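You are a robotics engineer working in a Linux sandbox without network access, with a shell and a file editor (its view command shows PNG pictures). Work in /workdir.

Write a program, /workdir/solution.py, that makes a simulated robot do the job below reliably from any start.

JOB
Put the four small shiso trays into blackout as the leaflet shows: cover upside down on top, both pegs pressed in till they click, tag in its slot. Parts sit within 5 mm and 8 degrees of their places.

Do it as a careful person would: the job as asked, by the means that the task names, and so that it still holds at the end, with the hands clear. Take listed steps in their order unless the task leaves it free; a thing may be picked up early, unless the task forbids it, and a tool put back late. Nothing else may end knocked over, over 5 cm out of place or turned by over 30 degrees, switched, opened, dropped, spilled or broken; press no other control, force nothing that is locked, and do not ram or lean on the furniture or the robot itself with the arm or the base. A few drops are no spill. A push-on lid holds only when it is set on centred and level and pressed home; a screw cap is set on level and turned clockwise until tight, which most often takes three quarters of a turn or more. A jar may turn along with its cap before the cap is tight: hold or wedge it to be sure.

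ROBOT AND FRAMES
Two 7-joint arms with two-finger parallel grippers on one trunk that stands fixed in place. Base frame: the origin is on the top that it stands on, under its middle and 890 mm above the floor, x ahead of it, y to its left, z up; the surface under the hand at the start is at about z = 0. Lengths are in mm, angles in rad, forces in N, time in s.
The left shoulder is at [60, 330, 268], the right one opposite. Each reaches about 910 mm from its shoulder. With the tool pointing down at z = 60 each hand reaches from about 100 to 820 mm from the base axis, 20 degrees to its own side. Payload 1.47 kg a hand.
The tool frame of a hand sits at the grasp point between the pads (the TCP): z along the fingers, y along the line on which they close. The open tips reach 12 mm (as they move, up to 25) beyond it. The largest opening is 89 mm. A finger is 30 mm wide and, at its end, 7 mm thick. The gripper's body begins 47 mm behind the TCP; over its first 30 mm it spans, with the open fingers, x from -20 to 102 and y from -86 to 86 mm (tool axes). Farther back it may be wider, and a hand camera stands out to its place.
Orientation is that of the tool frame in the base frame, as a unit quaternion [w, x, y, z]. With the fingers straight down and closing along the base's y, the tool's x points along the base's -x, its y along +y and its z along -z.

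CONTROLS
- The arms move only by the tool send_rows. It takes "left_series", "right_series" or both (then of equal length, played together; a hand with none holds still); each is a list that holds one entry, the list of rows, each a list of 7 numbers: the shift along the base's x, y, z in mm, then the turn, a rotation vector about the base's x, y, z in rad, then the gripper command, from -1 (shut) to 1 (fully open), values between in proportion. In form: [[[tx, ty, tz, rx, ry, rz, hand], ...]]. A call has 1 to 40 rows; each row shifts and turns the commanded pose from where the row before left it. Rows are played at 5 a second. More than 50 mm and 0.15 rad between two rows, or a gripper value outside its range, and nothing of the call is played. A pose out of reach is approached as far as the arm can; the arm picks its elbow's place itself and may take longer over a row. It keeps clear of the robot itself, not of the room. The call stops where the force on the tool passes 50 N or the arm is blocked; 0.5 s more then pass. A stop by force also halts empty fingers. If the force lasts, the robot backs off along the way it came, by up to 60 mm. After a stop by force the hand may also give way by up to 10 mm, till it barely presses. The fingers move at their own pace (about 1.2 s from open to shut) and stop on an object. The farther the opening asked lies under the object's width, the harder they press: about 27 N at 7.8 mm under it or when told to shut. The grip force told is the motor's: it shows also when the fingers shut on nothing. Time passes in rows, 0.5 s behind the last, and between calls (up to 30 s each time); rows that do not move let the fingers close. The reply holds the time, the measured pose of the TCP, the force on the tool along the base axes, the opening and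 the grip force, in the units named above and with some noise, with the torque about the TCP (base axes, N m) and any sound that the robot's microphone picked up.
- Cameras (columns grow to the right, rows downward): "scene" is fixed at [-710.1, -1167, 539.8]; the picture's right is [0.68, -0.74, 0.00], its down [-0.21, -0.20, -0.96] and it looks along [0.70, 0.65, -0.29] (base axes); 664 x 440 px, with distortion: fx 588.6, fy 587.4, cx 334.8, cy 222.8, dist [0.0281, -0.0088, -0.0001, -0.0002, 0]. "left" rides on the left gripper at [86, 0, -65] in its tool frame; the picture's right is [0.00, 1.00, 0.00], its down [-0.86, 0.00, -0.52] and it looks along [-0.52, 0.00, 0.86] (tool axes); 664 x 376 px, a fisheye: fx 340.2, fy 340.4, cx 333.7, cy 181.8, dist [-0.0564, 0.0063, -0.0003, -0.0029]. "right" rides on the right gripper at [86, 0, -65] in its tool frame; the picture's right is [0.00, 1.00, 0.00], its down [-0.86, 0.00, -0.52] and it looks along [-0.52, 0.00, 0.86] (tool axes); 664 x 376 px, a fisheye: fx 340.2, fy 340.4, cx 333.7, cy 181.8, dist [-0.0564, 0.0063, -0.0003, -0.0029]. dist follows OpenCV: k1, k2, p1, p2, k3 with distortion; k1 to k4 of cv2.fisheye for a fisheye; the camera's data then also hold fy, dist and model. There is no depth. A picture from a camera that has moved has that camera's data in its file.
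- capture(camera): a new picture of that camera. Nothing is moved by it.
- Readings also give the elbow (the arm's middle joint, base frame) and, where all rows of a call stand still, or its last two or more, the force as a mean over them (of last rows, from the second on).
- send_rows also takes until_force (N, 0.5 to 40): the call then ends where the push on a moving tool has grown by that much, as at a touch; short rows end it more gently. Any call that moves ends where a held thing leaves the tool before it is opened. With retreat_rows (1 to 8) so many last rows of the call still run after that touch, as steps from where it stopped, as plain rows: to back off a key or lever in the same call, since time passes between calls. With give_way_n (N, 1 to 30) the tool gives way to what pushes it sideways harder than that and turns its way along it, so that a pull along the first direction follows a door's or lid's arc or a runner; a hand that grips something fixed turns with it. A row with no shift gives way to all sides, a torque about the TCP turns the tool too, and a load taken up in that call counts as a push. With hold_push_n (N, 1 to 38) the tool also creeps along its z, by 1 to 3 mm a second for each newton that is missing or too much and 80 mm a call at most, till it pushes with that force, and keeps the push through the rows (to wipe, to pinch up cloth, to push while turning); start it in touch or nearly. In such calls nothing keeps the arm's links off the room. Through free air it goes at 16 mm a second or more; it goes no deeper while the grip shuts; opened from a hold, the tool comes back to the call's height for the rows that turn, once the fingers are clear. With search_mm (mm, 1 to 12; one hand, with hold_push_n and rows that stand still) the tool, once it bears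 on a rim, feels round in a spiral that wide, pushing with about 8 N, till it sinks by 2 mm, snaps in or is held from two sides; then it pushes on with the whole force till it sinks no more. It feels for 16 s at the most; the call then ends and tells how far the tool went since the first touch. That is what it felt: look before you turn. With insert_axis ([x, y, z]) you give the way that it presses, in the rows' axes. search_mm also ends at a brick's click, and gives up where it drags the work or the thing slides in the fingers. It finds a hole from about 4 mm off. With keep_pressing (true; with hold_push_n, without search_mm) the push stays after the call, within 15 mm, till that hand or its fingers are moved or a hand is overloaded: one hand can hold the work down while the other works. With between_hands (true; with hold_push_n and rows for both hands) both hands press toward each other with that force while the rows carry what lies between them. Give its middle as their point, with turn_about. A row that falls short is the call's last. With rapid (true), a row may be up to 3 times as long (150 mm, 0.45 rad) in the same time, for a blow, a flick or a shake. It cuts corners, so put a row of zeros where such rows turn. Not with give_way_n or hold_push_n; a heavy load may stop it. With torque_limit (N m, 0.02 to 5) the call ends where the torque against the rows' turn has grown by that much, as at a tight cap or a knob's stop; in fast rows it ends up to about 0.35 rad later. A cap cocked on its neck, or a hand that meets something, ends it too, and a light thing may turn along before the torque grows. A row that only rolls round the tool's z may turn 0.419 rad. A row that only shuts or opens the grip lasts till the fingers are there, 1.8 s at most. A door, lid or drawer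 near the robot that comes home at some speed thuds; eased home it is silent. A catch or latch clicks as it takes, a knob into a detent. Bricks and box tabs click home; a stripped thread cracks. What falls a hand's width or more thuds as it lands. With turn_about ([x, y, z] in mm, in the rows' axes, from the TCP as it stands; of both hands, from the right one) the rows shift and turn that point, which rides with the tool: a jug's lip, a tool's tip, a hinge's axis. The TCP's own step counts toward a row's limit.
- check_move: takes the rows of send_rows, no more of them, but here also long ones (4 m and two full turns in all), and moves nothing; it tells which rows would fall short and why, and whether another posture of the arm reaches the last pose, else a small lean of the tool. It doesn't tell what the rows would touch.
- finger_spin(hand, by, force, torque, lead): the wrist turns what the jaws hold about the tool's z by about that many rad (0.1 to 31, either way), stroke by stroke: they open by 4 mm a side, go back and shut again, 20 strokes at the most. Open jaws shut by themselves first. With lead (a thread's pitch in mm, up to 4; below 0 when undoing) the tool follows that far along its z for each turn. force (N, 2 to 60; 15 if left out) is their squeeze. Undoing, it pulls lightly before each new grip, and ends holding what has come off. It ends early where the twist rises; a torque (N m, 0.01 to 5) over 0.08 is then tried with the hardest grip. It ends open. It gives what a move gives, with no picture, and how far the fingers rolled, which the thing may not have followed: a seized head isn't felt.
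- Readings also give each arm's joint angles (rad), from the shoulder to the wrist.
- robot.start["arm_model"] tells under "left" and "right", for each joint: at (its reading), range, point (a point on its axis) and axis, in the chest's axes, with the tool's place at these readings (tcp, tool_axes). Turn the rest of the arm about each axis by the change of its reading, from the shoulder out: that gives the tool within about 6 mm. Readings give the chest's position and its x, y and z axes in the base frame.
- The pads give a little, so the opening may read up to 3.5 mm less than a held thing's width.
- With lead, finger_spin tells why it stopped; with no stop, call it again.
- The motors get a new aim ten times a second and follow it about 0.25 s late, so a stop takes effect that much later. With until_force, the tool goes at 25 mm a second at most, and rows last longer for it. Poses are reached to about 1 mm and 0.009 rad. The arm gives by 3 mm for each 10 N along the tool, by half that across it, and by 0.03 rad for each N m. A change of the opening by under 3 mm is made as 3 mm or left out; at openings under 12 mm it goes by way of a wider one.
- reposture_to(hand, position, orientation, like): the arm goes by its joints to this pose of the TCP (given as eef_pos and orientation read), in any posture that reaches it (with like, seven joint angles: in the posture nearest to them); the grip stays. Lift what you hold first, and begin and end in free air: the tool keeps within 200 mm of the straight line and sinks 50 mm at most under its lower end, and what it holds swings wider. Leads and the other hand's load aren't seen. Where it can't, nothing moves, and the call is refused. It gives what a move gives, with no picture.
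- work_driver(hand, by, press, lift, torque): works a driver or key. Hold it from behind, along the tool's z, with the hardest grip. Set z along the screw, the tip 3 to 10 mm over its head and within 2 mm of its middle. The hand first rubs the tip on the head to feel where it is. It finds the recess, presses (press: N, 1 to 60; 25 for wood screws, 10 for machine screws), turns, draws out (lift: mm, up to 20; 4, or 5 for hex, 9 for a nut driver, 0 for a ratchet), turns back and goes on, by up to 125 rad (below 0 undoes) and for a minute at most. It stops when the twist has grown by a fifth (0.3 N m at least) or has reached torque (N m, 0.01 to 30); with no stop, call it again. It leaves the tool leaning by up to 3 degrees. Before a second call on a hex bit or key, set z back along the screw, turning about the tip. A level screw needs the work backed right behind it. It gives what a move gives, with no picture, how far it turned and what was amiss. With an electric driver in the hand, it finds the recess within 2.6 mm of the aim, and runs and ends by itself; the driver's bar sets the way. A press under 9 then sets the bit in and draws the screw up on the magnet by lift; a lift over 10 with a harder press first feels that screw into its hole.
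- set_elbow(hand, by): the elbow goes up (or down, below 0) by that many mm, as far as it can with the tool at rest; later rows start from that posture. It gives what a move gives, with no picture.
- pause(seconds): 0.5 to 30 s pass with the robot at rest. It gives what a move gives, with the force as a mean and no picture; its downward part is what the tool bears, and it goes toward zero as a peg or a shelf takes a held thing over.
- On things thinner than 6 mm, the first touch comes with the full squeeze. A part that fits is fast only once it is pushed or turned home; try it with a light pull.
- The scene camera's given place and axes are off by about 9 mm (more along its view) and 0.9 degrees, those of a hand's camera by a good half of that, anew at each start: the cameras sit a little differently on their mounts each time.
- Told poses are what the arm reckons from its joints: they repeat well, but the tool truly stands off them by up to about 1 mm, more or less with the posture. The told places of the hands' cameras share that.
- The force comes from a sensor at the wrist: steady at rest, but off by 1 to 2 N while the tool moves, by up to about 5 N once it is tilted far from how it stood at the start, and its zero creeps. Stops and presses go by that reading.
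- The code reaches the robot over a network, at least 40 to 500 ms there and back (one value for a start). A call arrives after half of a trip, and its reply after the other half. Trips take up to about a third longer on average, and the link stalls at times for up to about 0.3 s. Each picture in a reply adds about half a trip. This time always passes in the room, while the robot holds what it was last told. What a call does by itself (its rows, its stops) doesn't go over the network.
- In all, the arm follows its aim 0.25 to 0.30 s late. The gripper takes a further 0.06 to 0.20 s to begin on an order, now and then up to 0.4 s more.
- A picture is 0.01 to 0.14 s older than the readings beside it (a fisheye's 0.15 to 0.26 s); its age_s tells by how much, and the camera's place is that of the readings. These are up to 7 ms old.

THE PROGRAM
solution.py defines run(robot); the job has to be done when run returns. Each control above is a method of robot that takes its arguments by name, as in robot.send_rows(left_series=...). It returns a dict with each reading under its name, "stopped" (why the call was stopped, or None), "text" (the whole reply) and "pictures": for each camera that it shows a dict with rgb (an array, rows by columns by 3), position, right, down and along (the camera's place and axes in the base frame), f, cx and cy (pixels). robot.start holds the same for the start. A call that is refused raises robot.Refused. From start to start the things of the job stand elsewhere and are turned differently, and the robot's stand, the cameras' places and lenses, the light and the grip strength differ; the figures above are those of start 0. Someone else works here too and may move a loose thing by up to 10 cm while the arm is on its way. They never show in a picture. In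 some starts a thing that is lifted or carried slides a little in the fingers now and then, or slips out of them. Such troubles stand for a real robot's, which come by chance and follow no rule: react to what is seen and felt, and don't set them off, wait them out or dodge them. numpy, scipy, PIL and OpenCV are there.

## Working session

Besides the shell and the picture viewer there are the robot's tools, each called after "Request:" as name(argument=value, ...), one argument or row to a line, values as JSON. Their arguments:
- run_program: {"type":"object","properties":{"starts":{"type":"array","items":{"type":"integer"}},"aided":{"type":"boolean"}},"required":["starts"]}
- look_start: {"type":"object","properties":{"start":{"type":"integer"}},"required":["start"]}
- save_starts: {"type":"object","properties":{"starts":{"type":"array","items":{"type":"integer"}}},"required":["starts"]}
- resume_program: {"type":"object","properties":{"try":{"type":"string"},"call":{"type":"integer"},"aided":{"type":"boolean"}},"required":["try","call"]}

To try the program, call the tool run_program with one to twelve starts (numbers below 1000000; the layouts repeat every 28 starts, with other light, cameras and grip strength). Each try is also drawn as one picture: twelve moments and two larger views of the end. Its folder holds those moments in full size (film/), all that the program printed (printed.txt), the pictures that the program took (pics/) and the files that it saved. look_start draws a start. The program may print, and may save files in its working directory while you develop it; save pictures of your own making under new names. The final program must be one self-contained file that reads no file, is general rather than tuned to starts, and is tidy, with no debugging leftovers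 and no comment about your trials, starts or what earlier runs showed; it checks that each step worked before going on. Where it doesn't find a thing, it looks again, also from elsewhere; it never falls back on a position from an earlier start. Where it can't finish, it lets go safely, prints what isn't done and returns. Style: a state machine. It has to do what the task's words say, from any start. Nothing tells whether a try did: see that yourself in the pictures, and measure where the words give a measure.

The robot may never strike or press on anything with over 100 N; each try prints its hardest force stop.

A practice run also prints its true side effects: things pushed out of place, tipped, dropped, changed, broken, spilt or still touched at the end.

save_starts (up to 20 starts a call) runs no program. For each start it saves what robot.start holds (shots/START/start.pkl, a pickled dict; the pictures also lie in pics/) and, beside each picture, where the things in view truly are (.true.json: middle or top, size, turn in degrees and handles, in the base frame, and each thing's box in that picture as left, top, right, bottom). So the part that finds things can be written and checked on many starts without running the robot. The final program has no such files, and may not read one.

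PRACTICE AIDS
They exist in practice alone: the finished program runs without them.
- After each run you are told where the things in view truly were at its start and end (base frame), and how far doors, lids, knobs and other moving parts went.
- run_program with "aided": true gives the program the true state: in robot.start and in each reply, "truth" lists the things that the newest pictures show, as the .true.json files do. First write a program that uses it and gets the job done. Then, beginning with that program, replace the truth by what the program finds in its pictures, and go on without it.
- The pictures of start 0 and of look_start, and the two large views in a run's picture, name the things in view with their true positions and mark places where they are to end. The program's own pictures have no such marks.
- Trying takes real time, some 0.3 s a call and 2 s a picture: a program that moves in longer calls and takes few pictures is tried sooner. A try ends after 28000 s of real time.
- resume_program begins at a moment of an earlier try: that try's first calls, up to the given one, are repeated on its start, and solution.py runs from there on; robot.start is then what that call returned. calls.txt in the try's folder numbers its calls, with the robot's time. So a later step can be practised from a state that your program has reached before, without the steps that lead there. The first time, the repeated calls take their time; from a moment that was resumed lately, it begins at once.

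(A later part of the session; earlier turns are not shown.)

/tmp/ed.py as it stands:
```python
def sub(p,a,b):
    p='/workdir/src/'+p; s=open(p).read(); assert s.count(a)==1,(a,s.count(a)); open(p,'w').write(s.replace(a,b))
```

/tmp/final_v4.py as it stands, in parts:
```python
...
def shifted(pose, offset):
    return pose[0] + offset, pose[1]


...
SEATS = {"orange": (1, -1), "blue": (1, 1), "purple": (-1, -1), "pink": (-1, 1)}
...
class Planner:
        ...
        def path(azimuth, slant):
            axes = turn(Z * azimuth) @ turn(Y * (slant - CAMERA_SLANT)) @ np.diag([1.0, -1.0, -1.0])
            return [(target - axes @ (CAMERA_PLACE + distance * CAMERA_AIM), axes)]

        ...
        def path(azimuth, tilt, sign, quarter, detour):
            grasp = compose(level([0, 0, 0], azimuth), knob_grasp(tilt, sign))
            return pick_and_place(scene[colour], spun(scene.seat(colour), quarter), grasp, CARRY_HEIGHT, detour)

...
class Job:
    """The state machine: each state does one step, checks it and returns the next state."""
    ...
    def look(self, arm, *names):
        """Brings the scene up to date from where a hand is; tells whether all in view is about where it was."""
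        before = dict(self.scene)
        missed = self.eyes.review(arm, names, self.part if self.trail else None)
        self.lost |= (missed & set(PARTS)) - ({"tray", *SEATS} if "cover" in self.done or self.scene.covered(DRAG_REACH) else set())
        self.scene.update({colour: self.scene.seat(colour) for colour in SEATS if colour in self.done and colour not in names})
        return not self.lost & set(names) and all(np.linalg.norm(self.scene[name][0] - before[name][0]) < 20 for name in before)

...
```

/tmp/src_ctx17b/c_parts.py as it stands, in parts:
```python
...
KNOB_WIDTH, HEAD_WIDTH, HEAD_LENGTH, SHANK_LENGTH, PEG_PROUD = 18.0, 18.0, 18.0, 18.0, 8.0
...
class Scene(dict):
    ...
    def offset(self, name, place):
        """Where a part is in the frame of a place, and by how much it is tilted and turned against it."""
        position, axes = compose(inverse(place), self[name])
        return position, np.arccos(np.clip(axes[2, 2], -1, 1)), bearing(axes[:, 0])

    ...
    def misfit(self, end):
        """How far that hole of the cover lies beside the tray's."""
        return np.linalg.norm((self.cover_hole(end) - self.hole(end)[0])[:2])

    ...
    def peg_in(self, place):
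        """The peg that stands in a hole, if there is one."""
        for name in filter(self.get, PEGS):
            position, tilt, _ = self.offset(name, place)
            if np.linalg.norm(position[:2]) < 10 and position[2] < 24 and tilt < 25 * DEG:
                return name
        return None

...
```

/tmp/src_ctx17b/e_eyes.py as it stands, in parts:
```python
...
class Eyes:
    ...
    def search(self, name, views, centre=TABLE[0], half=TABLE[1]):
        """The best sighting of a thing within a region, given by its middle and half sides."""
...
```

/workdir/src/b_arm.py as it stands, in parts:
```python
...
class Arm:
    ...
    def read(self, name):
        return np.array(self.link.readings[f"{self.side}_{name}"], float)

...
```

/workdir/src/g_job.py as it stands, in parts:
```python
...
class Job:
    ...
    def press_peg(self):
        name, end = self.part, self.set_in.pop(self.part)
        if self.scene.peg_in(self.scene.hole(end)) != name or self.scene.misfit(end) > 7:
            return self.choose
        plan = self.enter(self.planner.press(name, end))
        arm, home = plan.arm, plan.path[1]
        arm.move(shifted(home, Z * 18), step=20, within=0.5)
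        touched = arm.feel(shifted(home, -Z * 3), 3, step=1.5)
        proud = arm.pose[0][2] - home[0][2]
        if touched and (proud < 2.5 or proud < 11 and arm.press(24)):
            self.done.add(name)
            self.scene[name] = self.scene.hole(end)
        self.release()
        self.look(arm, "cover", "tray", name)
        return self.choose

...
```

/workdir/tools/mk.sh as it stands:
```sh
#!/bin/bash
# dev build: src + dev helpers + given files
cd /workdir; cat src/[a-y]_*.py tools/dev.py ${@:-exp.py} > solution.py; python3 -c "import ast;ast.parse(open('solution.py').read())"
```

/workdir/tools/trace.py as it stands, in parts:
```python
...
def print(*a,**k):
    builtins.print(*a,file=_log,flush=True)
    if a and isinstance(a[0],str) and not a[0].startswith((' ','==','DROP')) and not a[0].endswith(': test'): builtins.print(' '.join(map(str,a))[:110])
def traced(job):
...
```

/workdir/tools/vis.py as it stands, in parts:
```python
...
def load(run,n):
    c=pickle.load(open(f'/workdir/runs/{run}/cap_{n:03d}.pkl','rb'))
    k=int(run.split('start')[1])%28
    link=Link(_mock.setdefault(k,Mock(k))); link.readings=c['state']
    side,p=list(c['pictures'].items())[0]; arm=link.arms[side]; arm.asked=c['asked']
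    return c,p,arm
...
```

```bash
cd /workdir; cat > /tmp/seekstat.py <<'E'
import re,glob,numpy as np
rows=[]
for f in sorted(glob.glob('runs/*/log.txt')):
    n=int(f.split('/')[1][:3])
    if n<44: continue
    L=open(f).read().split('\n')
    for i,l in enumerate(L):
        if l.startswith('== peg_to_tray'):
            j=i+1; seeks=[]; seen=None
            while j<len(L) and not (L[j].startswith('==') and not L[j].startswith('== seek')):
                if L[j].startswith('== seek'):
                    z=float(re.findall(r'[-\d.]+',L[j].split('[')[1])[2]); seeks.append([z,[]])
                elif seeks and 'send_rows' in L[j] and seen is None:
                    m=re.search(r'\[([-\d., ]+)\] F',L[j]); 
                    if m and re.search(r'send_rows \w+ 5 ',L[j]): seeks[-1][1].append((round(seeks[-1][0]-float(m.group(1).split(',')[2]),1),'TOUCH' in L[j]))
                elif len(seeks)==2 and re.match(r'\s+see \d+ \w* ?peg',L[j]) and seen is None:
                    m=re.search(r'peg \d \[([-\d., ]+)\]',L[j]); e=re.search(r'ERR \[([-\d., ]+)\]',L[j])
                    seen=(float(m.group(1).split(',')[2]), float(e.group(1).split(',')[2]) if e else None)
                j+=1
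            if len(seeks)==2 and seeks[1][1]:
                rows.append((f.split('/')[1],seeks[1][1],seen))
fin=np.array([r[1][-1][0] for r in rows])
print(len(rows)); print('final depth',np.histogram(fin,np.arange(2,9,.5)))
fail=[d for r in rows for d,t in r[1][:-1]]
print('failed hop depth',len(fail),np.histogram(fail,np.arange(-2,5,.5)))
for r in rows:
    if r[1][-1][0]<5.3 or len(r[1])>1 or r[2] and r[2][0]>63.5: print(r)
E
python3 /tmp/seekstat.py
```

```text
156
final depth (array([ 0,  1,  0,  6, 13, 22, 24, 43, 37,  8,  1,  0,  0]), array([2. , 2.5, 3. , 3.5, 4. , 4.5, 5. , 5.5, 6. , 6.5, 7. , 7.5, 8. ,
       8.5]))
failed hop depth 282 (array([ 3, 27, 19, 17, 28, 24, 32, 43, 34, 18, 13,  9,  0]), array([-2. , -1.5, -1. , -0.5,  0. ,  0.5,  1. ,  1.5,  2. ,  2.5,  3. ,
        3.5,  4. ,  4.5]))
('044_start56', [(1.8, True), (4.2, True)], (62.7, 0.7))
('044_start56', [(-1.5, True), (5.1, True)], (61.3, 0.3))
('044_start57', [(1.7, True), (3.8, True)], (62.1, 0.1))
('044_start57', [(0.2, True), (4.7, True)], (62.6, 0.6))
('044_start58', [(5.2, True)], (65.1, 5.1))
('044_start58', [(0.8, True), (6.0, False)], (62.3, 1.3))
('044_start59', [(-0.2, True), (-1.8, True), (-0.3, True), (-0.1, True), (4.5, True)], (61.7, -0.3))
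('044_start59', [(2.1, True), (5.7, True)], (60.5, -0.5))
('044_start60', [(-0.9, True), (5.8, True)], (61.2, 0.2))
('044_start60', [(1.8, True), (0.0, True), (-1.0, True), (5.1, True)], (61.6, 0.6))
('044_start61', [(3.6, True), (2.4, True), (0.0, True), (1.9, True), (4.8, True)], (60.1, -0.9))
('044_start61', [(-0.2, True), (-1.1, True), (1.6, True), (2.2, True), (-0.1, True), (2.3, True), (1.9, True), (4.0, True)], (61.9, -0.1))
('044_start62', [(0.3, True), (1.8, True), (-1.3, True), (3.8, True)], (61.1, -0.9))
('044_start63', [(1.0, True), (1.0, True), (3.2, True), (6.2, True)], (60.9, -0.1))
('044_start63', [(0.5, True), (1.9, True), (0.7, True), (1.6, True), (1.0, True), (-0.1, True), (5.7, True)], (61.4, -0.6))
('044_start64', [(0.6, True), (3.0, True), (6.0, True)], (60.6, -0.4))
('044_start64', [(1.6, True), (5.0, True)], (61.8, -0.2))
('044_start65', [(0.6, True), (5.7, True)], (61.2, 1.2))
('044_start65', [(-0.8, True), (-0.1, True), (6.8, True)], (60.4, 0.4))
('044_start66', [(1.2, True), (6.3, True)], (60.3, -0.7))
('044_start66', [(2.4, True), (0.1, True), (2.7, True), (6.8, True)], (60.0, -1.0))
('044_start67', [(-2.3, True), (-2.3, True), (-2.5, True), (-2.3, True), (-2.3, True), (-2.6, True), (-2.5, True), (-2.7, True), (-2.4, True), (-2.3, True), (-2.5, True), (-2.3, True), (-2.3, True), (-2.3, True), (-2.4, True), (2.6, True)], None)
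('044_start67', [(-0.5, True), (6.2, True)], (59.9, -1.1))
('044_start67', [(1.1, True), (5.2, True)], (61.2, 0.2))
('046_start69', [(0.8, True), (2.7, True), (4.3, True)], (61.7, -2.3))
('046_start70', [(1.6, True), (6.0, True)], (60.1, 0.1))
('046_start70', [(2.0, True), (2.6, True), (2.1, True), (2.5, True), (6.2, False)], (61.2, 0.2))
('046_start71', [(0.1, True), (4.5, True)], (61.5, -0.5))
('046_start72', [(-1.0, True), (6.0, True)], (60.7, 0.7))
('046_start72', [(-1.0, True), (3.5, True), (5.8, True)], (61.4, 0.4))
('046_start74', [(0.4, True), (0.1, True), (3.3, True), (2.8, True), (3.0, True), (3.5, True), (4.1, True)], (62.8, 0.8))
('046_start75', [(2.6, True), (-0.6, True), (5.9, True)], (60.2, -0.8))
('046_start75', [(2.1, True), (5.9, True)], (60.4, -0.6))
('046_start76', [(-1.2, True), (4.7, True)], (62.7, 0.7))
('046_start76', [(-1.4, True), (4.7, True)], (61.7, -0.3))
('046_start77', [(1.8, True), (-1.2, True), (6.1, False)], (62.3, 1.3))
('046_start77', [(3.5, True), (1.3, True), (0.3, True), (4.8, True)], (63.2, 1.2))
('046_start78', [(1.4, True), (6.3, False)], (59.3, -1.7))
('046_start78', [(-0.3, True), (-0.4, True), (-1.2, True), (5.9, True)], (60.1, -0.9))
('046_start79', [(1.6, True), (-0.8, True), (6.0, True)], (60.9, -0.1))
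('046_start79', [(1.3, True), (-1.2, True), (2.7, True), (5.7, True)], (61.4, -0.6))
('047_start81', [(1.7, True), (5.5, True)], (60.9, 0.9))
('047_start81', [(1.5, True), (-0.8, True), (5.5, True)], (61.5, 0.5))
('047_start82', [(1.1, True), (0.4, True), (5.9, False)], (61.2, 0.2))
('047_start84', [(0.4, True), (-1.1, True), (5.7, True)], (60.7, -0.3))
('047_start84', [(1.1, True), (5.1, True)], (61.4, -0.6))
('047_start85', [(2.2, True), (3.9, True)], (63.5, 1.5))
('047_start85', [(5.2, True)], (61.1, 0.1))
('047_start87', [(1.9, True), (5.8, True)], (61.3, 0.3))
('047_start87', [(1.5, True), (5.7, False)], (60.9, -0.1))
('048_start83', [(1.4, True), (5.2, True)], (61.6, -0.4))
('048_start83', [(1.1, True), (6.3, True)], (60.4, 0.4))
('048_start86', [(-0.4, True), (-0.7, True), (1.9, True), (5.6, True)], (60.5, -0.5))
('048_start86', [(2.7, True), (5.9, False)], (60.2, -0.8))
('048_start88', [(2.0, True), (5.4, True)], (60.9, -0.1))
('048_start88', [(1.9, True), (0.6, True), (1.3, True), (3.3, True), (3.4, True), (6.3, False)], (60.6, -0.4))
('048_start89', [(2.4, True), (-1.1, True), (2.2, True), (6.0, True)], (60.0, -1.0))
('048_start89', [(3.0, True), (6.2, True)], (60.2, -0.8))
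('048_start91', [(0.6, True), (4.1, True)], (63.1, 1.1))
('048_start91', [(4.9, True)], (61.0, -0.0))
('048_start93', [(0.6, True), (5.5, True)], (60.4, -1.6))
('048_start93', [(2.3, True), (6.4, True)], (60.2, 0.2))
('049_start101', [(0.8, True), (0.8, True), (1.3, True), (0.8, True), (0.6, True), (0.8, True), (1.0, True), (1.0, True), (0.8, True), (0.6, True), (0.6, True), (1.8, True), (1.6, True), (1.1, True), (1.1, True), (1.1, True), (1.3, True), (1.1, True), (1.3, True), (1.5, True), (1.2, True), (1.2, True), (1.3, True)], None)
('049_start94', [(1.7, True), (-1.2, True), (6.0, True)], (60.9, -0.1))
('049_start94', [(1.7, True), (4.0, True)], (62.7, 0.7))
('049_start95', [(5.2, True)], (62.0, 1.0))
('049_start96', [(4.8, True)], (61.5, 0.5))
('049_start96', [(1.5, True), (0.0, True), (-1.0, True), (1.7, True), (4.5, True)], (63.0, 1.0))
('049_start97', [(1.6, True), (2.8, True), (5.7, True)], (60.2, -0.8))
('049_start98', [(-1.5, True), (-1.3, True), (5.6, True)], (60.3, -0.7))
('049_start99', [(1.9, True), (5.3, True)], (60.6, -0.4))
('051_start106', [(0.1, True), (5.5, True)], (60.5, -0.5))
('051_start106', [(2.8, True), (5.6, True)], (61.0, -1.0))
('051_start107', [(2.0, True), (-0.0, True), (-0.3, True), (6.1, True)], (60.6, -0.4))
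('051_start108', [(1.0, True), (5.3, True)], (62.3, 0.3))
('051_start108', [(2.3, True), (1.2, True), (3.6, True), (6.0, False)], (62.5, 1.5))
('051_start109', [(-0.7, True), (5.5, True)], (60.9, -0.1))
('051_start110', [(2.4, True), (5.7, False)], (60.3, -0.7))
('051_start110', [(0.2, True), (-1.1, True), (3.8, True)], (62.5, 0.5))
('051_start113', [(1.9, True), (4.5, True)], (64.5, 2.5))
('051_start113', [(2.0, True), (5.9, True)], (62.1, 1.1))
('052_start114', [(-1.2, True), (5.4, True)], (60.6, -0.4))
('052_start114', [(1.8, True), (4.3, True)], (62.7, 0.7))
('052_start115', [(1.8, True), (1.5, True), (1.9, True), (6.7, True)], (60.2, -0.8))
('052_start115', [(0.1, True), (5.3, True)], (61.1, 0.1))
('052_start116', [(-1.0, True), (5.8, True)], (60.0, -1.0))
('052_start117', [(2.2, True), (-1.0, True), (2.5, True), (6.0, True)], (60.2, -0.8))
('058_start118', [(-0.2, True), (5.3, True)], (60.5, None))
('058_start118', [(3.0, True), (3.3, True), (3.1, True), (6.6, False)], (60.3, None))
('058_start120', [(1.7, True), (4.9, True)], (62.1, None))
('058_start120', [(0.4, True), (5.8, True)], (60.2, None))
('058_start121', [(1.6, True), (-1.1, True), (2.0, True), (-1.2, True), (5.6, True)], (61.7, None))
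('058_start121', [(1.2, True), (-0.8, True), (3.2, True), (6.4, True)], (62.4, None))
('058_start122', [(2.7, True), (5.2, True)], (61.3, None))
('058_start122', [(2.6, True), (4.7, True)], (61.5, None))
('058_start123', [(-1.5, True), (-1.5, True), (1.6, True), (4.5, True)], (66.6, None))
('058_start124', [(-0.2, True), (0.3, True), (5.3, True)], (61.4, None))
('058_start124', [(0.3, True), (-0.9, True), (6.2, False)], (61.3, None))
('058_start125', [(2.2, True), (4.1, True)], (62.5, None))
('058_start125', [(3.1, True), (0.1, True), (0.9, True), (4.3, True)], (17.0, None))
('058_start125', [(0.6, True), (0.4, True), (7.3, False)], (60.8, None))
('058_start125', [(2.0, True), (0.0, True), (-1.1, True), (4.3, True)], (62.7, None))
('058_start126', [(2.1, True), (4.5, True)], (63.3, None))
('058_start126', [(2.2, True), (6.4, True)], (60.0, None))
('058_start127', [(-0.3, True), (-1.3, True), (-0.6, True), (4.9, True)], (61.4, None))
('058_start127', [(4.8, True)], (62.7, None))
('058_start128', [(1.8, True), (5.5, True)], (60.7, None))
('058_start129', [(3.5, True), (-1.2, True), (3.7, True), (3.5, True), (-0.1, True), (0.2, True), (0.1, True), (3.8, True)], (61.8, None))
('058_start129', [(1.7, True), (1.0, True), (-1.2, True), (4.5, True)], (61.3, None))
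('058_start129', [(4.2, True)], (61.8, None))
('059_start129', [(2.4, True), (5.1, True)], (60.5, -1.5))
('060_start129', [(1.9, True), (0.7, True), (2.0, True), (5.8, True)], (60.9, -0.1))
('061_start130', [(4.9, False)], (62.0, None))
('061_start131', [(-0.2, True), (5.4, True)], (61.8, None))
('061_start132', [(0.3, True), (-1.3, True), (2.2, True), (5.9, True)], (62.3, None))
('061_start132', [(2.7, True), (5.9, True)], (59.9, None))
('061_start133', [(1.9, True), (5.0, True)], (61.3, None))
('061_start133', [(2.2, True), (6.6, True)], (59.8, None))
('061_start134', [(4.6, True)], (61.2, None))
('061_start134', [(-1.1, True), (0.4, True), (2.8, True), (6.2, False)], (60.2, None))
('061_start135', [(1.8, True), (5.6, True)], (60.3, None))
('061_start135', [(2.3, True), (6.7, False)], (60.2, None))
('061_start136', [(0.3, True), (5.5, True)], (60.0, None))
('061_start136', [(0.3, True), (5.2, True)], (60.8, None))
('061_start137', [(0.6, True), (3.3, True), (5.9, True)], (59.7, None))
('061_start138', [(2.3, True), (1.5, True), (5.9, True)], (60.1, None))
('061_start138', [(-1.6, True), (-1.0, True), (6.2, True)], (60.8, None))
('061_start139', [(0.9, True), (1.1, True), (2.6, True), (1.1, True), (4.2, True)], (63.5, None))
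('061_start139', [(2.2, True), (5.2, True)], (60.6, None))
('061_start140', [(-1.3, True), (6.2, True)], (60.3, None))
('061_start141', [(1.1, True), (5.9, True)], (61.3, None))
('061_start141', [(1.7, True), (4.3, True)], (62.2, None))
('063_start131', [(2.2, True), (5.9, False)], (60.4, None))
('065_start146', [(1.3, True), (2.1, True), (-1.9, True), (5.2, False)], (60.9, -0.1))
('065_start146', [(4.7, True)], (61.6, 0.6))
('065_start153', [(-0.9, True), (6.0, True)], (60.7, -0.3))
('065_start153', [(-0.8, True), (-1.2, True), (4.8, True)], (62.7, 1.7))
('068_start153', [(2.2, True), (2.9, True), (6.0, False)], (60.3, -0.7))
('074_start157', [(0.8, True), (0.9, True), (2.7, True), (3.7, True), (3.9, True)], (60.9, -3.1))
('074_start157', [(2.0, True), (6.1, False)], (60.5, -0.5))
```

```bash
cd /workdir; cp -r src /tmp/src_v4; python3 - <<'E'
exec(open('/tmp/ed.py').read())
sub('g_job.py','''        name, end = self.part, self.set_in.pop(self.part)
        if self.scene.peg_in(self.scene.hole(end)) != name or self.scene.misfit(end) > 7:
            return self.choose
''','''        """Presses a peg home, unless it stands so high that its point is not in the tray's hole."""
        name, end = self.part, self.set_in.pop(self.part)
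        hole = self.scene.hole(end)
        if self.scene.peg_in(hole) != name or self.scene.misfit(end) > 7 or self.scene.offset(name, hole)[0][2] > PEG_PROUD + 2.7:
            return self.choose
''')
E
tools/mk.sh tools/trace.py tools/trace_eyes.py
```

```text
(no output)
```

Request:
run_program(
  starts=[168],
  aided=true,
)

```text
start 168: the program ran to its end; ended at 716 s after 452 calls; force stops 0; side effects: none; picture: runs/077_start168/film.png
truly, at the start (base frame, mm): square watering tray middle [326.0, -191.0, 28.0], turned -90.0 degrees; small shiso tray middle [280.0, 184.0, 40.0], turned -91.0 degrees; small shiso tray middle [418.0, 44.0, 40.0], turned 0.0 degrees; small shiso tray middle [280.0, 44.0, 40.0], turned 91.0 degrees; small shiso tray middle [479.0, 182.0, 40.0], turned 108.0 degrees; square cover tray middle [295.0, -588.0, 28.0], turned -157.0 degrees; crop tag middle [182.0, 189.0, 37.0], turned -90.0 degrees; rim peg middle [185.0, -7.0, 17.0], turned 174.0 degrees; rim peg middle [209.0, 110.0, 17.0], turned -83.0 degrees; misting bottle trigger middle [269.0, 358.0, 184.0], turned to -0.0 degrees (shut 0.0, open 20.0); misting bottle middle [239.0, 363.0, 114.0], turned 170.0 degrees; blackout leaflet middle [595.0, -203.0, 133.0], turned -91.0 degrees; tray work board middle [319.0, -211.0, 17.0], turned -90.0 degrees
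truly, at the end (base frame, mm): square watering tray middle [327.0, -191.0, 28.0], turned -90.0 degrees; small shiso tray middle [280.0, -136.0, 46.0], turned 0.0 degrees; small shiso tray middle [390.0, -246.0, 46.0], turned 90.0 degrees; small shiso tray middle [280.0, -245.0, 46.0], turned 90.0 degrees; square cover tray middle [336.0, -191.0, 68.0], turned 90.0 degrees; crop tag middle [204.0, -190.0, 51.0], turned 90.0 degrees; rim peg middle [336.0, -57.0, 55.0], turned 64.0 degrees; rim peg middle [335.0, -325.0, 54.0], turned -89.0 degrees
truly, parts that move: misting bottle trigger turns from 0 (shut) to 20 (open) degrees: -0 at the start, -0 to -0 on the way, -0 at the end
The blackout set is complete.
```

```bash
cd /workdir; grep -n "== peg_to_tray" -A34 runs/077_start168/log.txt | grep -v GLIDE | cut -c1-200; cp /tmp/final_v4.py solution.py
```

```text
209:== peg_to_tray peg 1 452.6
215-   plan right 1.4 tilt 58 args [[18.86, 0.0, 23.9], 0.0, 0.0]
216-   see 35  peg 1 [349.1, -451.9, 17.0] yaw -6 tilt 90 ERR [0.1, 1.1, -0.0] ttilt 90 moved 0.8
217-      send_rows right 6 469.2 [348.9, -475.5, 60.5] F [1.2, 0.3, -0.2] w 26.5 []
218-      send_rows right 5 473.4 [349.3, -475.0, 35.8] F [0.9, 0.3, -0.2] w 26.5 []
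219-      send_rows right 10 477.1 [349.0, -476.0, 49.2] F [1.1, 0.1, -0.4] w 17.6 []
226-   plan right 0.4 tilt 32 args [[18.86, 0.0, 23.9], 0.0]
227-   see 36  tray [334.7, -190.7, 48.0] yaw -180 tilt 0 ERR [-0.3, 0.3, -0.0] ttilt 0 moved 0.7
228-   see 36  cover [333.9, -190.2, 48.9] yaw 180 tilt 180 ERR [-0.1, 0.7, 0.9] ttilt 180 moved 1.0
229-   see 36  peg 1 [334.1, -56.3, 128.1] yaw 90 tilt 0 ERR [0.1, -0.3, 0.1] ttilt 0 moved 1.2
230-== seek peg 1 488.2 [334.   -37.32  95.86]
231-      send_rows right 3 493.3 [334.0, -37.5, 97.3] F [-0.4, 0.8, -0.4] w 17.6 []
232-      send_rows right 5 497.6 [334.3, -37.4, 90.4] F [-0.2, 0.8, -0.3] w 17.6 []
233-== seek peg 1 499.1 [334.22 -37.79  88.72]
234-      send_rows right 5 503.2 [334.4, -37.8, 86.5] F [0.2, 1.2, -2.2] w 17.6 ['stopped in row 5 (right hand): TOUCH']
235-      send_rows right 5 509.0 [336.1, -37.9, 82.9] F [-0.5, 0.7, -0.4] w 17.6 ['stopped in row 8 (right hand): TOUCH']
236-   see 37  tray [335.2, -190.5, 48.0] yaw 180 tilt 0 ERR [0.2, 0.6, -0.0] ttilt 0 moved 0.5
237-   see 37  cover [334.7, -189.9, 48.9] yaw 179 tilt 180 ERR [-0.3, 1.1, 0.9] ttilt 180 moved 0.9
238-   see 37  peg 1 [335.8, -56.7, 60.1] yaw 90 tilt 0 ERR [-0.2, 0.3, 0.1] ttilt 1 moved 0.7
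239-== press_peg peg 1 513.5
243-   plan right 0.2 tilt 0 args [-0.52, 0.0, 3.14]
--
270:== peg_to_tray peg 2 579.0
277-   plan right 1.2 tilt 45 args [[21.21, 0.0, 20.19], 0.0, 0.0]
278-   see 41  peg 2 [347.5, -451.3, 17.0] yaw 82 tilt 90 ERR [0.5, 0.7, 0.0] ttilt 90 moved 1.0
279-      send_rows right 6 593.6 [348.2, -472.2, 63.2] F [1.2, 0.2, -0.2] w 25.6 []
280-      send_rows right 5 597.9 [347.7, -471.7, 38.1] F [1.0, 0.3, -0.3] w 25.6 []
281-      send_rows right 10 601.2 [347.6, -471.9, 51.1] F [1.1, 0.3, -0.4] w 17.6 []
285-   plan right 0.3 tilt 45 args [[21.21, 0.0, 20.19], 0.0]
286-   see 42  tray [334.2, -189.9, 48.0] yaw 180 tilt 0 ERR [-0.8, 1.1, -0.0] ttilt 0 moved 0.7
287-   see 42  cover [334.4, -190.0, 48.9] yaw 180 tilt 180 ERR [-0.6, 1.0, 0.9] ttilt 180 moved 0.4
288-   see 42  peg 2 [334.5, -324.6, 126.5] yaw -90 tilt 2 ERR [-0.5, 0.4, -0.5] ttilt 1 moved 0.8
289-== seek peg 2 611.3 [ 333.55 -344.18   93.75]
290-      send_rows right 3 615.0 [333.5, -344.5, 95.8] F [1.0, 0.4, -0.2] w 17.6 []
291-      send_rows right 5 619.5 [334.0, -344.4, 88.0] F [1.5, 1.2, 1.1] w 17.6 []
292-== seek peg 2 620.9 [ 333.36 -344.11   87.13]
293-      send_rows right 5 624.9 [333.0, -344.0, 85.7] F [1.2, -0.3, -2.1] w 17.6 ['stopped in row 4 (right hand): TOUCH']
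294-      send_rows right 5 629.4 [335.0, -343.9, 81.7] F [0.7, 0.1, -0.2] w 17.6 ['stopped in row 7 (right hand): TOUCH']
295-   see 43  tray [334.2, -189.8, 48.0] yaw 180 tilt 0 ERR [-1.8, 1.2, -0.0] ttilt 0 moved 0.1
296-   see 43  cover [335.1, -189.6, 48.9] yaw 180 tilt 180 ERR [-0.9, 1.4, 0.9] ttilt 180 moved 0.8
297-   see 43  peg 2 [334.6, -323.8, 60.9] yaw -90 tilt 0 ERR [-0.4, 0.2, -0.1] ttilt 2 moved 0.3
298-== press_peg peg 2 633.5
302-   plan right 0.5 tilt 0 args [-2.09, 0.0, 0.0]
303-      send_rows right 3 644.6 [334.1, -323.5, 103.3] F [0.1, 0.3, 0.5] w 0.0 ['stopped in row 10 (right hand): TOUCH']
304-      send_rows right  647.1 [334.6, -323.8, 102.3] F [-0.9, 0.4, 5.4] w 0.0 []
```

```bash
cd /workdir; ls tools; cat tools/dev.py | head -80; diff <(cat /tmp/src_v4/[a-y]_*.py tools/dev.py) runs/074_start157/solution.py | tail -40; diff <(cat /tmp/src_v4/[a-y]_*.py tools/dev.py) runs/076_start168/solution.py | tail -30; cat runs/076_start168/printed.txt | head -40
```

```text
ba.py
base.py
base2.py
cam.py
cm.py
dev.py
exp_base.py
exp_cover.py
exp_drop.py
exp_job.py
exp_push.py
exp_small.py
g.py
geo.py
hang.py
kin0.py
leaf.py
lg.sh
m1.py
mk.sh
mont.py
off.py
reg.sh
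regress.py
rsum.py
sect.sh
summ.py
trace.py
trace_eyes.py
truth_eyes.py
verdict.py
vis.py


# ---- dev helpers
import pickle, time
np.set_printoptions(suppress=True,precision=2,linewidth=200)
def truth(link,name):
    return [t for t in link.readings['truth'] if name in t['name'] and 'trigger' not in t['name']]
def tshow(link,*names):
    for n in names:
        for a in truth(link,n): print('   TRUE',a['name'],a['centre'],a['yaw'],a['tilt'],a['foot_top_z'])
def show(arm,tag=''):
    r=arm.link.readings;h=arm.side
    snd=[l for l in r['text'].split('\n') if 'sound' in l or 'click' in l or 'thud' in l]
    print(tag,h,r['t'],r[h+'_eef_pos'],r['stopped'],'F',r[h+'_wrist_force'],'M',r[h+'_moment'],'w',r[h+'_gripper_width'],r[h+'_finger_force'],'q',np.round(r[h+'_joint angles'],2).tolist(),snd)
_n=[0]
def snap(link,cam,name=None):
    link.call('pause',seconds=.5)
    r=link.robot.capture(camera=cam); r['state']=link.readings; _n[0]+=1
    pickle.dump(r,open(f'cap_{name or _n[0]}.pkl','wb'))
    if 'truth' in r: link.readings=dict(link.readings,truth=r['truth'])
    return r
def true_pose(t,flipped=False):
    n,c,y=t['name'],np.array(t['centre'],float),t['yaw']*DEG
    if 'watering' in n: return level(c-heading(y-90*DEG)*9+Z*20,y-90*DEG)
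    if 'cover' in n: return compose(level(c-Z*20,y-90*DEG),TURNED_OVER) if t['tilt']>90 or flipped else level(c+Z*20,y-90*DEG)
    if 'shiso' in n: return level([c[0],c[1],c[2]-31.5],y)
    if 'tag' in n: return level(c-Z*25,y-90*DEG)
    if 'board' in n: return level([c[0],c[1],8],y+90*DEG)
    if 'leaflet' in n: return level((c-heading(y+90*DEG)*97)*[1,1,0],y+90*DEG)
    if 'bottle' in n: return level(c*[1,1,0],0)
    if 'peg' in n:
        if t['tilt']<30: return level(c,y)
        a=heading(y+90*DEG); return c,np.column_stack([Z,np.cross(a,Z),a])
def true_scene(link):
    s=Scene(); T=lambda n:truth(link,n)
    for k,n in (('tray','watering'),('cover','cover'),('tag','crop tag'),('board','board')): s[k]=true_pose(T(n)[0])
    s.update(zip(PEGS,[true_pose(t) for t in T('rim peg')]))
    s.update(zip(('pink','purple','orange','blue'),sorted([true_pose(t) for t in T('shiso')],key=lambda p:(p[0][0]>380,p[0][1]))))
    s['leaflet']=true_pose(T('leaflet')[0]); s['bottle']=true_pose(T('bottle')[0])
    return s
> Eyes.picture=_picture
> def _desc(s,n):
>     p=s.scene[n]; out=f'{n} {p[0].round(1).tolist()} yaw {yaw_of(p)/DEG:.0f} tilt {np.arccos(np.clip(p[1][2,2],-1,1))/DEG:.0f}'
>     k=kind(n); c=[t for t in _ctx.get('truth') or [] if TRUE_NAME.get(k,'?') in t['name'] and 'trigger' not in t['name']]
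>     if c and k not in('leaflet','bottle','board'):
>         mid=p[0]+p[1]@{'tray':vec(9,0,-20)}.get(k,Z*{'pot':31.5,'tag':25,'cover':-20}.get(k,0))
>         t=min(c,key=lambda t:np.linalg.norm(t['centre']-mid)); out+=f' ERR {(mid-t["centre"]).round(1).tolist()} ttilt {t["tilt"]}'
>     return out
> _or=Eyes.review
> def _review(s,arm,names,held):
>     _ctx.update(names=names,held=held); _ctx['in']=1; before=dict(s.scene); t=time.process_time()
>     missed=_or(s,arm,names,held); _ctx.update(names=(),held=None); _ctx['in']=0
>     for n in s.scene:
>         d=np.linalg.norm(s.scene[n][0]-before[n][0])
>         if n in names or n==held or d>4 or n in missed: print(f'   see {_caps[0]}','MISSED'*(n in missed),_desc(s,n),f'moved {d:.1f}')
>     if time.process_time()-t>3: print('   slow',round(time.process_time()-t,1))
>     return missed
> Eyes.review=_review
> _oa=Eyes.accept
> def _accept(s,name,seen):
>     ok=_oa(s,name,seen)
>     if not _ctx.get('in'): print(f'   found {_caps[0]}',ok,round(merit(seen),2),seen.count,_desc(s,name) if ok else name)
>     return ok
> Eyes.accept=_accept
> def run(robot):
>     job=traced(Job(robot)); job.scene.clear(); job.scene.update(pickle.load(open('/tmp/scene17.pkl','rb')))
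>     arm=job.link.arms['right']; arm.asked=0; job.part='cover'; job.done|={'survey','pots',*SEATS}
>     plans=job.planner.cover(job.planner.lay_downs())
>     plan=min(plans,key=lambda p:apart(p.path[TRIPPED],arm.pose)); path=plan.path
>     lift=Z*(arm.pose[0][2]-path[TRIPPED][0][2])
>     job.plan=plan; job.grasp=compose(inverse(job.scene['cover']),path[1]); job.trail=list(path[1:TRIPPED])+[shifted(path[TRIPPED],lift)]
>     ex=job.examine
>     def examine(*a,**k):
>         job.examine=ex; job.views+=job.overview(0); job.calibrate(); return ex(*a,**k)
>     job.examine=examine
>     def first():
>         for k,pose in enumerate(path[TRIPPED + 1:HALF_LAID + 1]):
>             if arm.feel(shifted(pose, lift), SNAG_FORCE, step=15): return job.return_cover
>             job.trail.append(shifted(pose, lift))
>     job.raise_hands=first; job.run()
2422a2423,2429
> def run(robot):
>     link=Link(robot)
>     show(link.arms['right'],'right'); print(link.arms['right'].pose[1][:,2], [l for l in robot.start['text'].split('\n') if not l.startswith(('left','right','chest'))])
>     for cam in ('right',):
>         r=snap(link,cam,cam)
>         for t in r.get('truth',[]):
>             if 'cover' in t['name'] or 'peg' in t['name'] or 'water' in t['name']: print(cam,t['name'],t['centre'],t.get('yaw'),t.get('tilt'),t.get('foot_top_z'))
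right right 766.2 [327.5, -37.4, 82.3] stopped in row 7 (right hand): the force on the tool changed by as much as was asked; the commanded pose now lies on the row's line, as far along as the tool got F [-0.6, 0.7, -2.6] M [-0.04, -0.12, 0.03] w 17.6 27.0 q [1.25, 0.4, -0.14, 2.05, -0.49, 1.31, -0.53] []
[ 0.24 -0.66 -0.72] ['t: 766.2', "stopped in row 7 (right hand): the force on the tool changed by as much as was asked; the commanded pose now lies on the row's line, as far along as the tool got"]
right square watering tray [326.0, -191.0, 28.0] -90.0 0 [8.0, 48.0]
right square cover tray [335.0, -191.0, 68.0] 90.0 180 [48.0, 88.0]
right rim peg [335.0, -325.0, 54.0] -98.0 0 [36.0, 72.0]
right rim peg [335.0, -57.0, 66.0] 82.0 0 [48.0, 84.0]
```

```bash
cd /workdir; ls runs/077_start168/cap_04*.pkl | tr '\n' ' '; python3 - <<'E'
import pickle,sys
sys.path.insert(0,'/workdir')
src=open('/tmp/final_v4.py').read()
import __main__
exec(src,__main__.__dict__)
d=pickle.load(open('/workdir/runs/077_start168/cap_043.pkl','rb'))
for k,v in d['prior'].items(): print(k,v[0].round(1))
print(d['mounts'],d['asked'])
pickle.dump((d['prior'],d['mounts']),open('/tmp/scene18.pkl','wb'))
E
cat > exp.py <<'E'
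def run(robot):
    job=traced(Job(robot)); prior,mounts=pickle.load(open('/tmp/scene18.pkl','rb'))
    job.scene.clear(); job.scene.update(prior); job.eyes.mounts.update(mounts)
    s=job.scene; arm=job.link.arms['right']; arm.asked=26
    end=min((1,-1),key=lambda e:abs(s.hole(e)[0][1]+57))
    s['peg 1']=s.hole(-end); s['peg 2']=shifted(s.hole(end),Z*8.5)
    job.part='peg 2'; job.done|={'survey','pots',*SEATS,'cover','peg 1'}; job.set_in['peg 2']=end
    def first():
        job.look(arm,'cover','tray','peg 2'); return job.choose
    job.raise_hands=first; job.run()
E
tools/mk.sh tools/trace.py tools/trace_eyes.py exp.py
```

```text
runs/077_start168/cap_040.pkl runs/077_start168/cap_041.pkl runs/077_start168/cap_042.pkl runs/077_start168/cap_043.pkl runs/077_start168/cap_044.pkl runs/077_start168/cap_045.pkl runs/077_start168/cap_046.pkl runs/077_start168/cap_047.pkl runs/077_start168/cap_048.pkl tray [ 334.2 -189.9   48. ]
orange [ 279.8 -134.7   14. ]
blue [ 279.  -244.3   14. ]
purple [ 389.4 -135.5   14. ]
pink [ 388.6 -245.1   14. ]
board [ 319.2 -210.8    8. ]
cover [ 334.4 -190.    48.9]
leaflet [ 500.7 -202.3    0. ]
bottle [240.5 362.5  -0. ]
tag [181.9 189.4  12. ]
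peg 1 [335.6 -56.5  55.1]
peg 2 [ 334.7 -323.6   60.6]
{'left': (array([-3.57019608, -2.93186418,  7.09073116]), array([[ 9.99896312e-01, -3.74629109e-03, -1.39043446e-02],
       [ 3.75348178e-03,  9.99992835e-01,  4.91093963e-04],
       [ 1.39024052e-02, -5.43232746e-04,  9.99903209e-01]])), 'right': (array([-1.15635092,  1.85987061, -2.67759162]), array([[ 9.99884592e-01, -1.24541836e-02,  8.70028849e-03],
       [ 1.24622522e-02,  9.99921961e-01, -8.73800826e-04],
       [-8.68872706e-03,  9.82125172e-04,  9.99961770e-01]]))} 26.0
```

Request:
resume_program(
  try="075_start168",
  call=475,
  aided=true,
)

```text
start 168: the program ran to its end; ended at 907 s after 97 calls; force stops 0; side effects: none; picture: runs/078_start168/film.png
truly, at the start (base frame, mm): square watering tray middle [326.0, -191.0, 28.0], turned -90.0 degrees; small shiso tray middle [280.0, 184.0, 40.0], turned -91.0 degrees; small shiso tray middle [418.0, 44.0, 40.0], turned 0.0 degrees; small shiso tray middle [280.0, 44.0, 40.0], turned 91.0 degrees; small shiso tray middle [479.0, 182.0, 40.0], turned 108.0 degrees; square cover tray middle [295.0, -588.0, 28.0], turned -157.0 degrees; crop tag middle [182.0, 189.0, 37.0], turned -90.0 degrees; rim peg middle [185.0, -7.0, 17.0], turned 174.0 degrees; rim peg middle [209.0, 110.0, 17.0], turned -83.0 degrees; misting bottle trigger middle [269.0, 358.0, 184.0], turned to -0.0 degrees (shut 0.0, open 20.0); misting bottle middle [239.0, 363.0, 114.0], turned 170.0 degrees; blackout leaflet middle [595.0, -203.0, 133.0], turned -91.0 degrees; tray work board middle [319.0, -211.0, 17.0], turned -90.0 degrees
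truly, at the end (base frame, mm): square watering tray middle [326.0, -191.0, 28.0], turned -90.0 degrees; square cover tray middle [335.0, -191.0, 68.0], turned 90.0 degrees; crop tag middle [203.0, -190.0, 51.0], turned -90.0 degrees; rim peg middle [335.0, -325.0, 54.0], turned -98.0 degrees; rim peg middle [334.0, -57.0, 54.0], turned 83.0 degrees
truly, parts that move: misting bottle trigger turns from 0 (shut) to 20 (open) degrees: -0 at the start, -0 to -0 on the way, -0 at the end
The blackout set is complete.
```

```bash
cd /workdir; cp /tmp/final_v4.py solution.py; grep -v GLIDE runs/078_start168/log.txt | cut -c1-200 | head -60
```

```text
   see 1  tray [335.1, -190.5, 48.0] yaw -180 tilt 0 ERR [0.1, 0.4, -0.0] ttilt 0 moved 1.1
   see 1  cover [334.5, -189.8, 48.9] yaw -180 tilt 180 ERR [-0.5, 1.1, 0.9] ttilt 180 moved 0.2
   see 1  peg 2 [335.1, -56.4, 67.2] yaw 90 tilt 1 ERR [0.1, 0.6, -0.8] ttilt 2 moved 4.7
== press_peg peg 2 770.8
== place_peg peg 2 770.8
== peg_to_tray peg 2 770.8
   plan right 0.3 tilt 1 args [[0.0, 0.0, 27.67], 0.0, 0.0]
   see 2  peg 2 [335.3, -56.4, 67.9] yaw 90 tilt 1 ERR [0.3, 0.6, -0.1] ttilt 2 moved 0.7
      send_rows right 6 783.8 [336.0, -56.4, 119.8] F [0.2, 0.4, 0.2] w 25.9 []
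      send_rows right 5 788.3 [336.3, -56.3, 95.6] F [0.3, 0.4, 0.0] w 25.9 []
      send_rows right 10 791.7 [336.2, -56.5, 108.9] F [0.1, 0.5, -0.1] w 17.3 []
   plan right 0.4 tilt 0 args [[0.0, 0.0, 27.67], 0.0]
   see 3  tray [334.7, -190.6, 48.0] yaw -180 tilt 0 ERR [-0.3, 0.4, -0.0] ttilt 0 moved 0.4
   see 3  cover [334.6, -190.4, 48.9] yaw -180 tilt 180 ERR [-0.4, 0.6, 0.9] ttilt 180 moved 0.5
   see 3  peg 2 [334.3, -56.8, 126.7] yaw 90 tilt 1 ERR [0.3, 0.2, 0.7] ttilt 2 moved 0.3
== seek peg 2 797.2 [333.6  -56.58 101.01]
      send_rows right 3 800.9 [333.2, -56.3, 102.9] F [0.3, 0.6, -0.1] w 17.3 []
      send_rows right 5 805.2 [334.3, -56.4, 95.6] F [0.4, 0.5, 0.2] w 17.3 []
== seek peg 2 806.6 [334.25 -56.82  93.88]
      send_rows right 5 811.1 [334.3, -56.4, 88.0] F [1.3, 0.9, 5.2] w 17.3 []
   see 4  tray [334.9, -190.4, 48.0] yaw -180 tilt 0 ERR [-0.1, 0.6, -0.0] ttilt 0 moved 0.3
   see 4  cover [334.9, -190.2, 48.9] yaw -180 tilt 180 ERR [-0.1, 0.8, 0.9] ttilt 180 moved 0.3
   see 4  peg 2 [334.4, -56.3, 60.4] yaw 90 tilt 0 ERR [0.4, 0.7, 0.4] ttilt 0 moved 0.3
== press_peg peg 2 815.9
   plan right 0.1 tilt 0 args [0.0, 0.0, 3.14]
      send_rows right 3 825.9 [334.5, -56.0, 102.3] F [0.4, 0.2, 0.8] w 0.0 ['stopped in row 10 (right hand): TOUCH']
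      send_rows right  828.4 [334.8, -55.8, 101.9] F [0.1, -0.1, 5.7] w 0.0 []
      send_rows right  829.6 [335.1, -55.5, 101.0] F [-0.1, -0.6, 8.1] w 0.0 []
      send_rows right  830.8 [334.7, -55.7, 100.6] F [-0.1, -0.5, 9.7] w 0.0 []
      send_rows right  832.0 [334.7, -55.6, 100.1] F [0.0, -0.8, 11.6] w 0.0 []
      send_rows right  833.3 [334.0, -55.8, 96.2] F [1.7, 0.9, 7.4] w 0.0 ['heard: snap']
   see 5  tray [334.3, -190.5, 48.0] yaw -180 tilt 0 ERR [-0.7, 0.5, -0.0] ttilt 0 moved 0.6
   see 5  cover [334.8, -190.7, 48.9] yaw -180 tilt 180 ERR [-0.2, 0.3, 0.9] ttilt 180 moved 0.5
   see 5  peg 2 [334.1, -56.4, 54.6] yaw 90 tilt 0 ERR [0.1, 0.6, 0.6] ttilt 0 moved 0.8
== place_tag tag 838.7
== insert_tag tag 838.7
   plan right 0.6 tilt 0 args [[0.0, 0.0, 62.21], 0.0, 0.0]
   see 6  board [319.7, -211.3, 8.0] yaw -0 tilt 0 moved 0.7
   see 6  tag [181.8, 188.8, 12.1] yaw -0 tilt 0 ERR [-0.2, -1.2, 0.1] ttilt 0 moved 0.6
      send_rows right 6 849.8 [181.0, 189.5, 99.2] F [0.2, 0.4, 0.0] w 14.0 []
      send_rows right 5 854.3 [181.4, 188.5, 74.4] F [0.4, 0.6, -0.1] w 14.0 []
      send_rows right 10 857.7 [182.1, 188.9, 86.9] F [0.3, 0.5, -0.1] w 2.9 []
      REFUSED reposture_to right [ 0.41  0.02  0.72  2.38 -1.26 -0.06  0.82] [ 0.26 -0.2   0.73  2.63 -1.62 -0.57  1.14] it found no way there; nothing moved
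   plan right 1.7 tilt 0 args [[0.0, 0.0, 62.21], 3.14]
   see 7  tray [334.3, -190.3, 48.0] yaw -180 tilt 0 ERR [-0.7, 0.7, -0.0] ttilt 0 moved 0.2
   see 7  board [319.7, -211.3, 8.0] yaw -0 tilt 0 moved 0.0
   see 7  tag [203.4, -191.1, 91.2] yaw 1 tilt 0 ERR [0.3, -1.1, 0.2] ttilt 0 moved 0.0
== seek tag 870.2 [ 203.31 -190.45  110.18]
      send_rows right 3 873.6 [204.0, -190.4, 111.8] F [0.4, 0.3, 0.0] w 2.9 []
      send_rows right 5 880.3 [202.8, -191.3, 88.4] F [0.9, 0.3, 0.5] w 2.9 ['stopped in row 18 (right hand): TOUCH']
   see 8  tray [334.1, -190.1, 48.0] yaw -180 tilt 0 ERR [-0.9, 0.9, -0.0] ttilt 0 moved 0.3
   see 8  tag [203.1, -190.5, 25.5] yaw -180 tilt 0 ERR [0.1, -0.5, -0.5] ttilt 0 moved 0.2
== check_all all 884.5
   plan left 0.4 tilt 25 args [2.36, 0.87]
   see 9  tray [333.6, -190.1, 48.0] yaw 180 tilt 0 ERR [-1.4, 0.9, -0.0] ttilt 0 moved 0.5
   see 9  cover [333.5, -190.1, 48.9] yaw -180 tilt 180 ERR [-1.5, 0.9, 0.9] ttilt 180 moved 1.5
   see 9  peg 1 [333.2, -323.9, 54.0] yaw -90 tilt 0 ERR [-1.8, 1.1, -0.0] ttilt 0 moved 0.0
   see 9  peg 2 [334.0, -56.5, 53.9] yaw 90 tilt 0 ERR [0.0, 0.5, -0.1] ttilt 0 moved 0.8
The blackout set is complete.
```

```bash
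cd /workdir; cat src/[a-y]_*.py > solution.py; cp solution.py /tmp/final_v5.py; diff /tmp/final_v4.py solution.py; python3 -c "import ast;ast.parse(open('solution.py').read())"; grep -nE "truth|open\(|pickle|debug|TODO" solution.py; python3 -m pyflakes solution.py 2>&1 | head
```

```text
2152a2153
>         """Presses a peg home, unless it stands so high that its point is not in the tray's hole."""
2154c2155,2156
<         if self.scene.peg_in(self.scene.hole(end)) != name or self.scene.misfit(end) > 7:
---
>         hole = self.scene.hole(end)
>         if self.scene.peg_in(hole) != name or self.scene.misfit(end) > 7 or self.scene.offset(name, hole)[0][2] > PEG_PROUD + 2.7:
python3.13: No module named pyflakes
```

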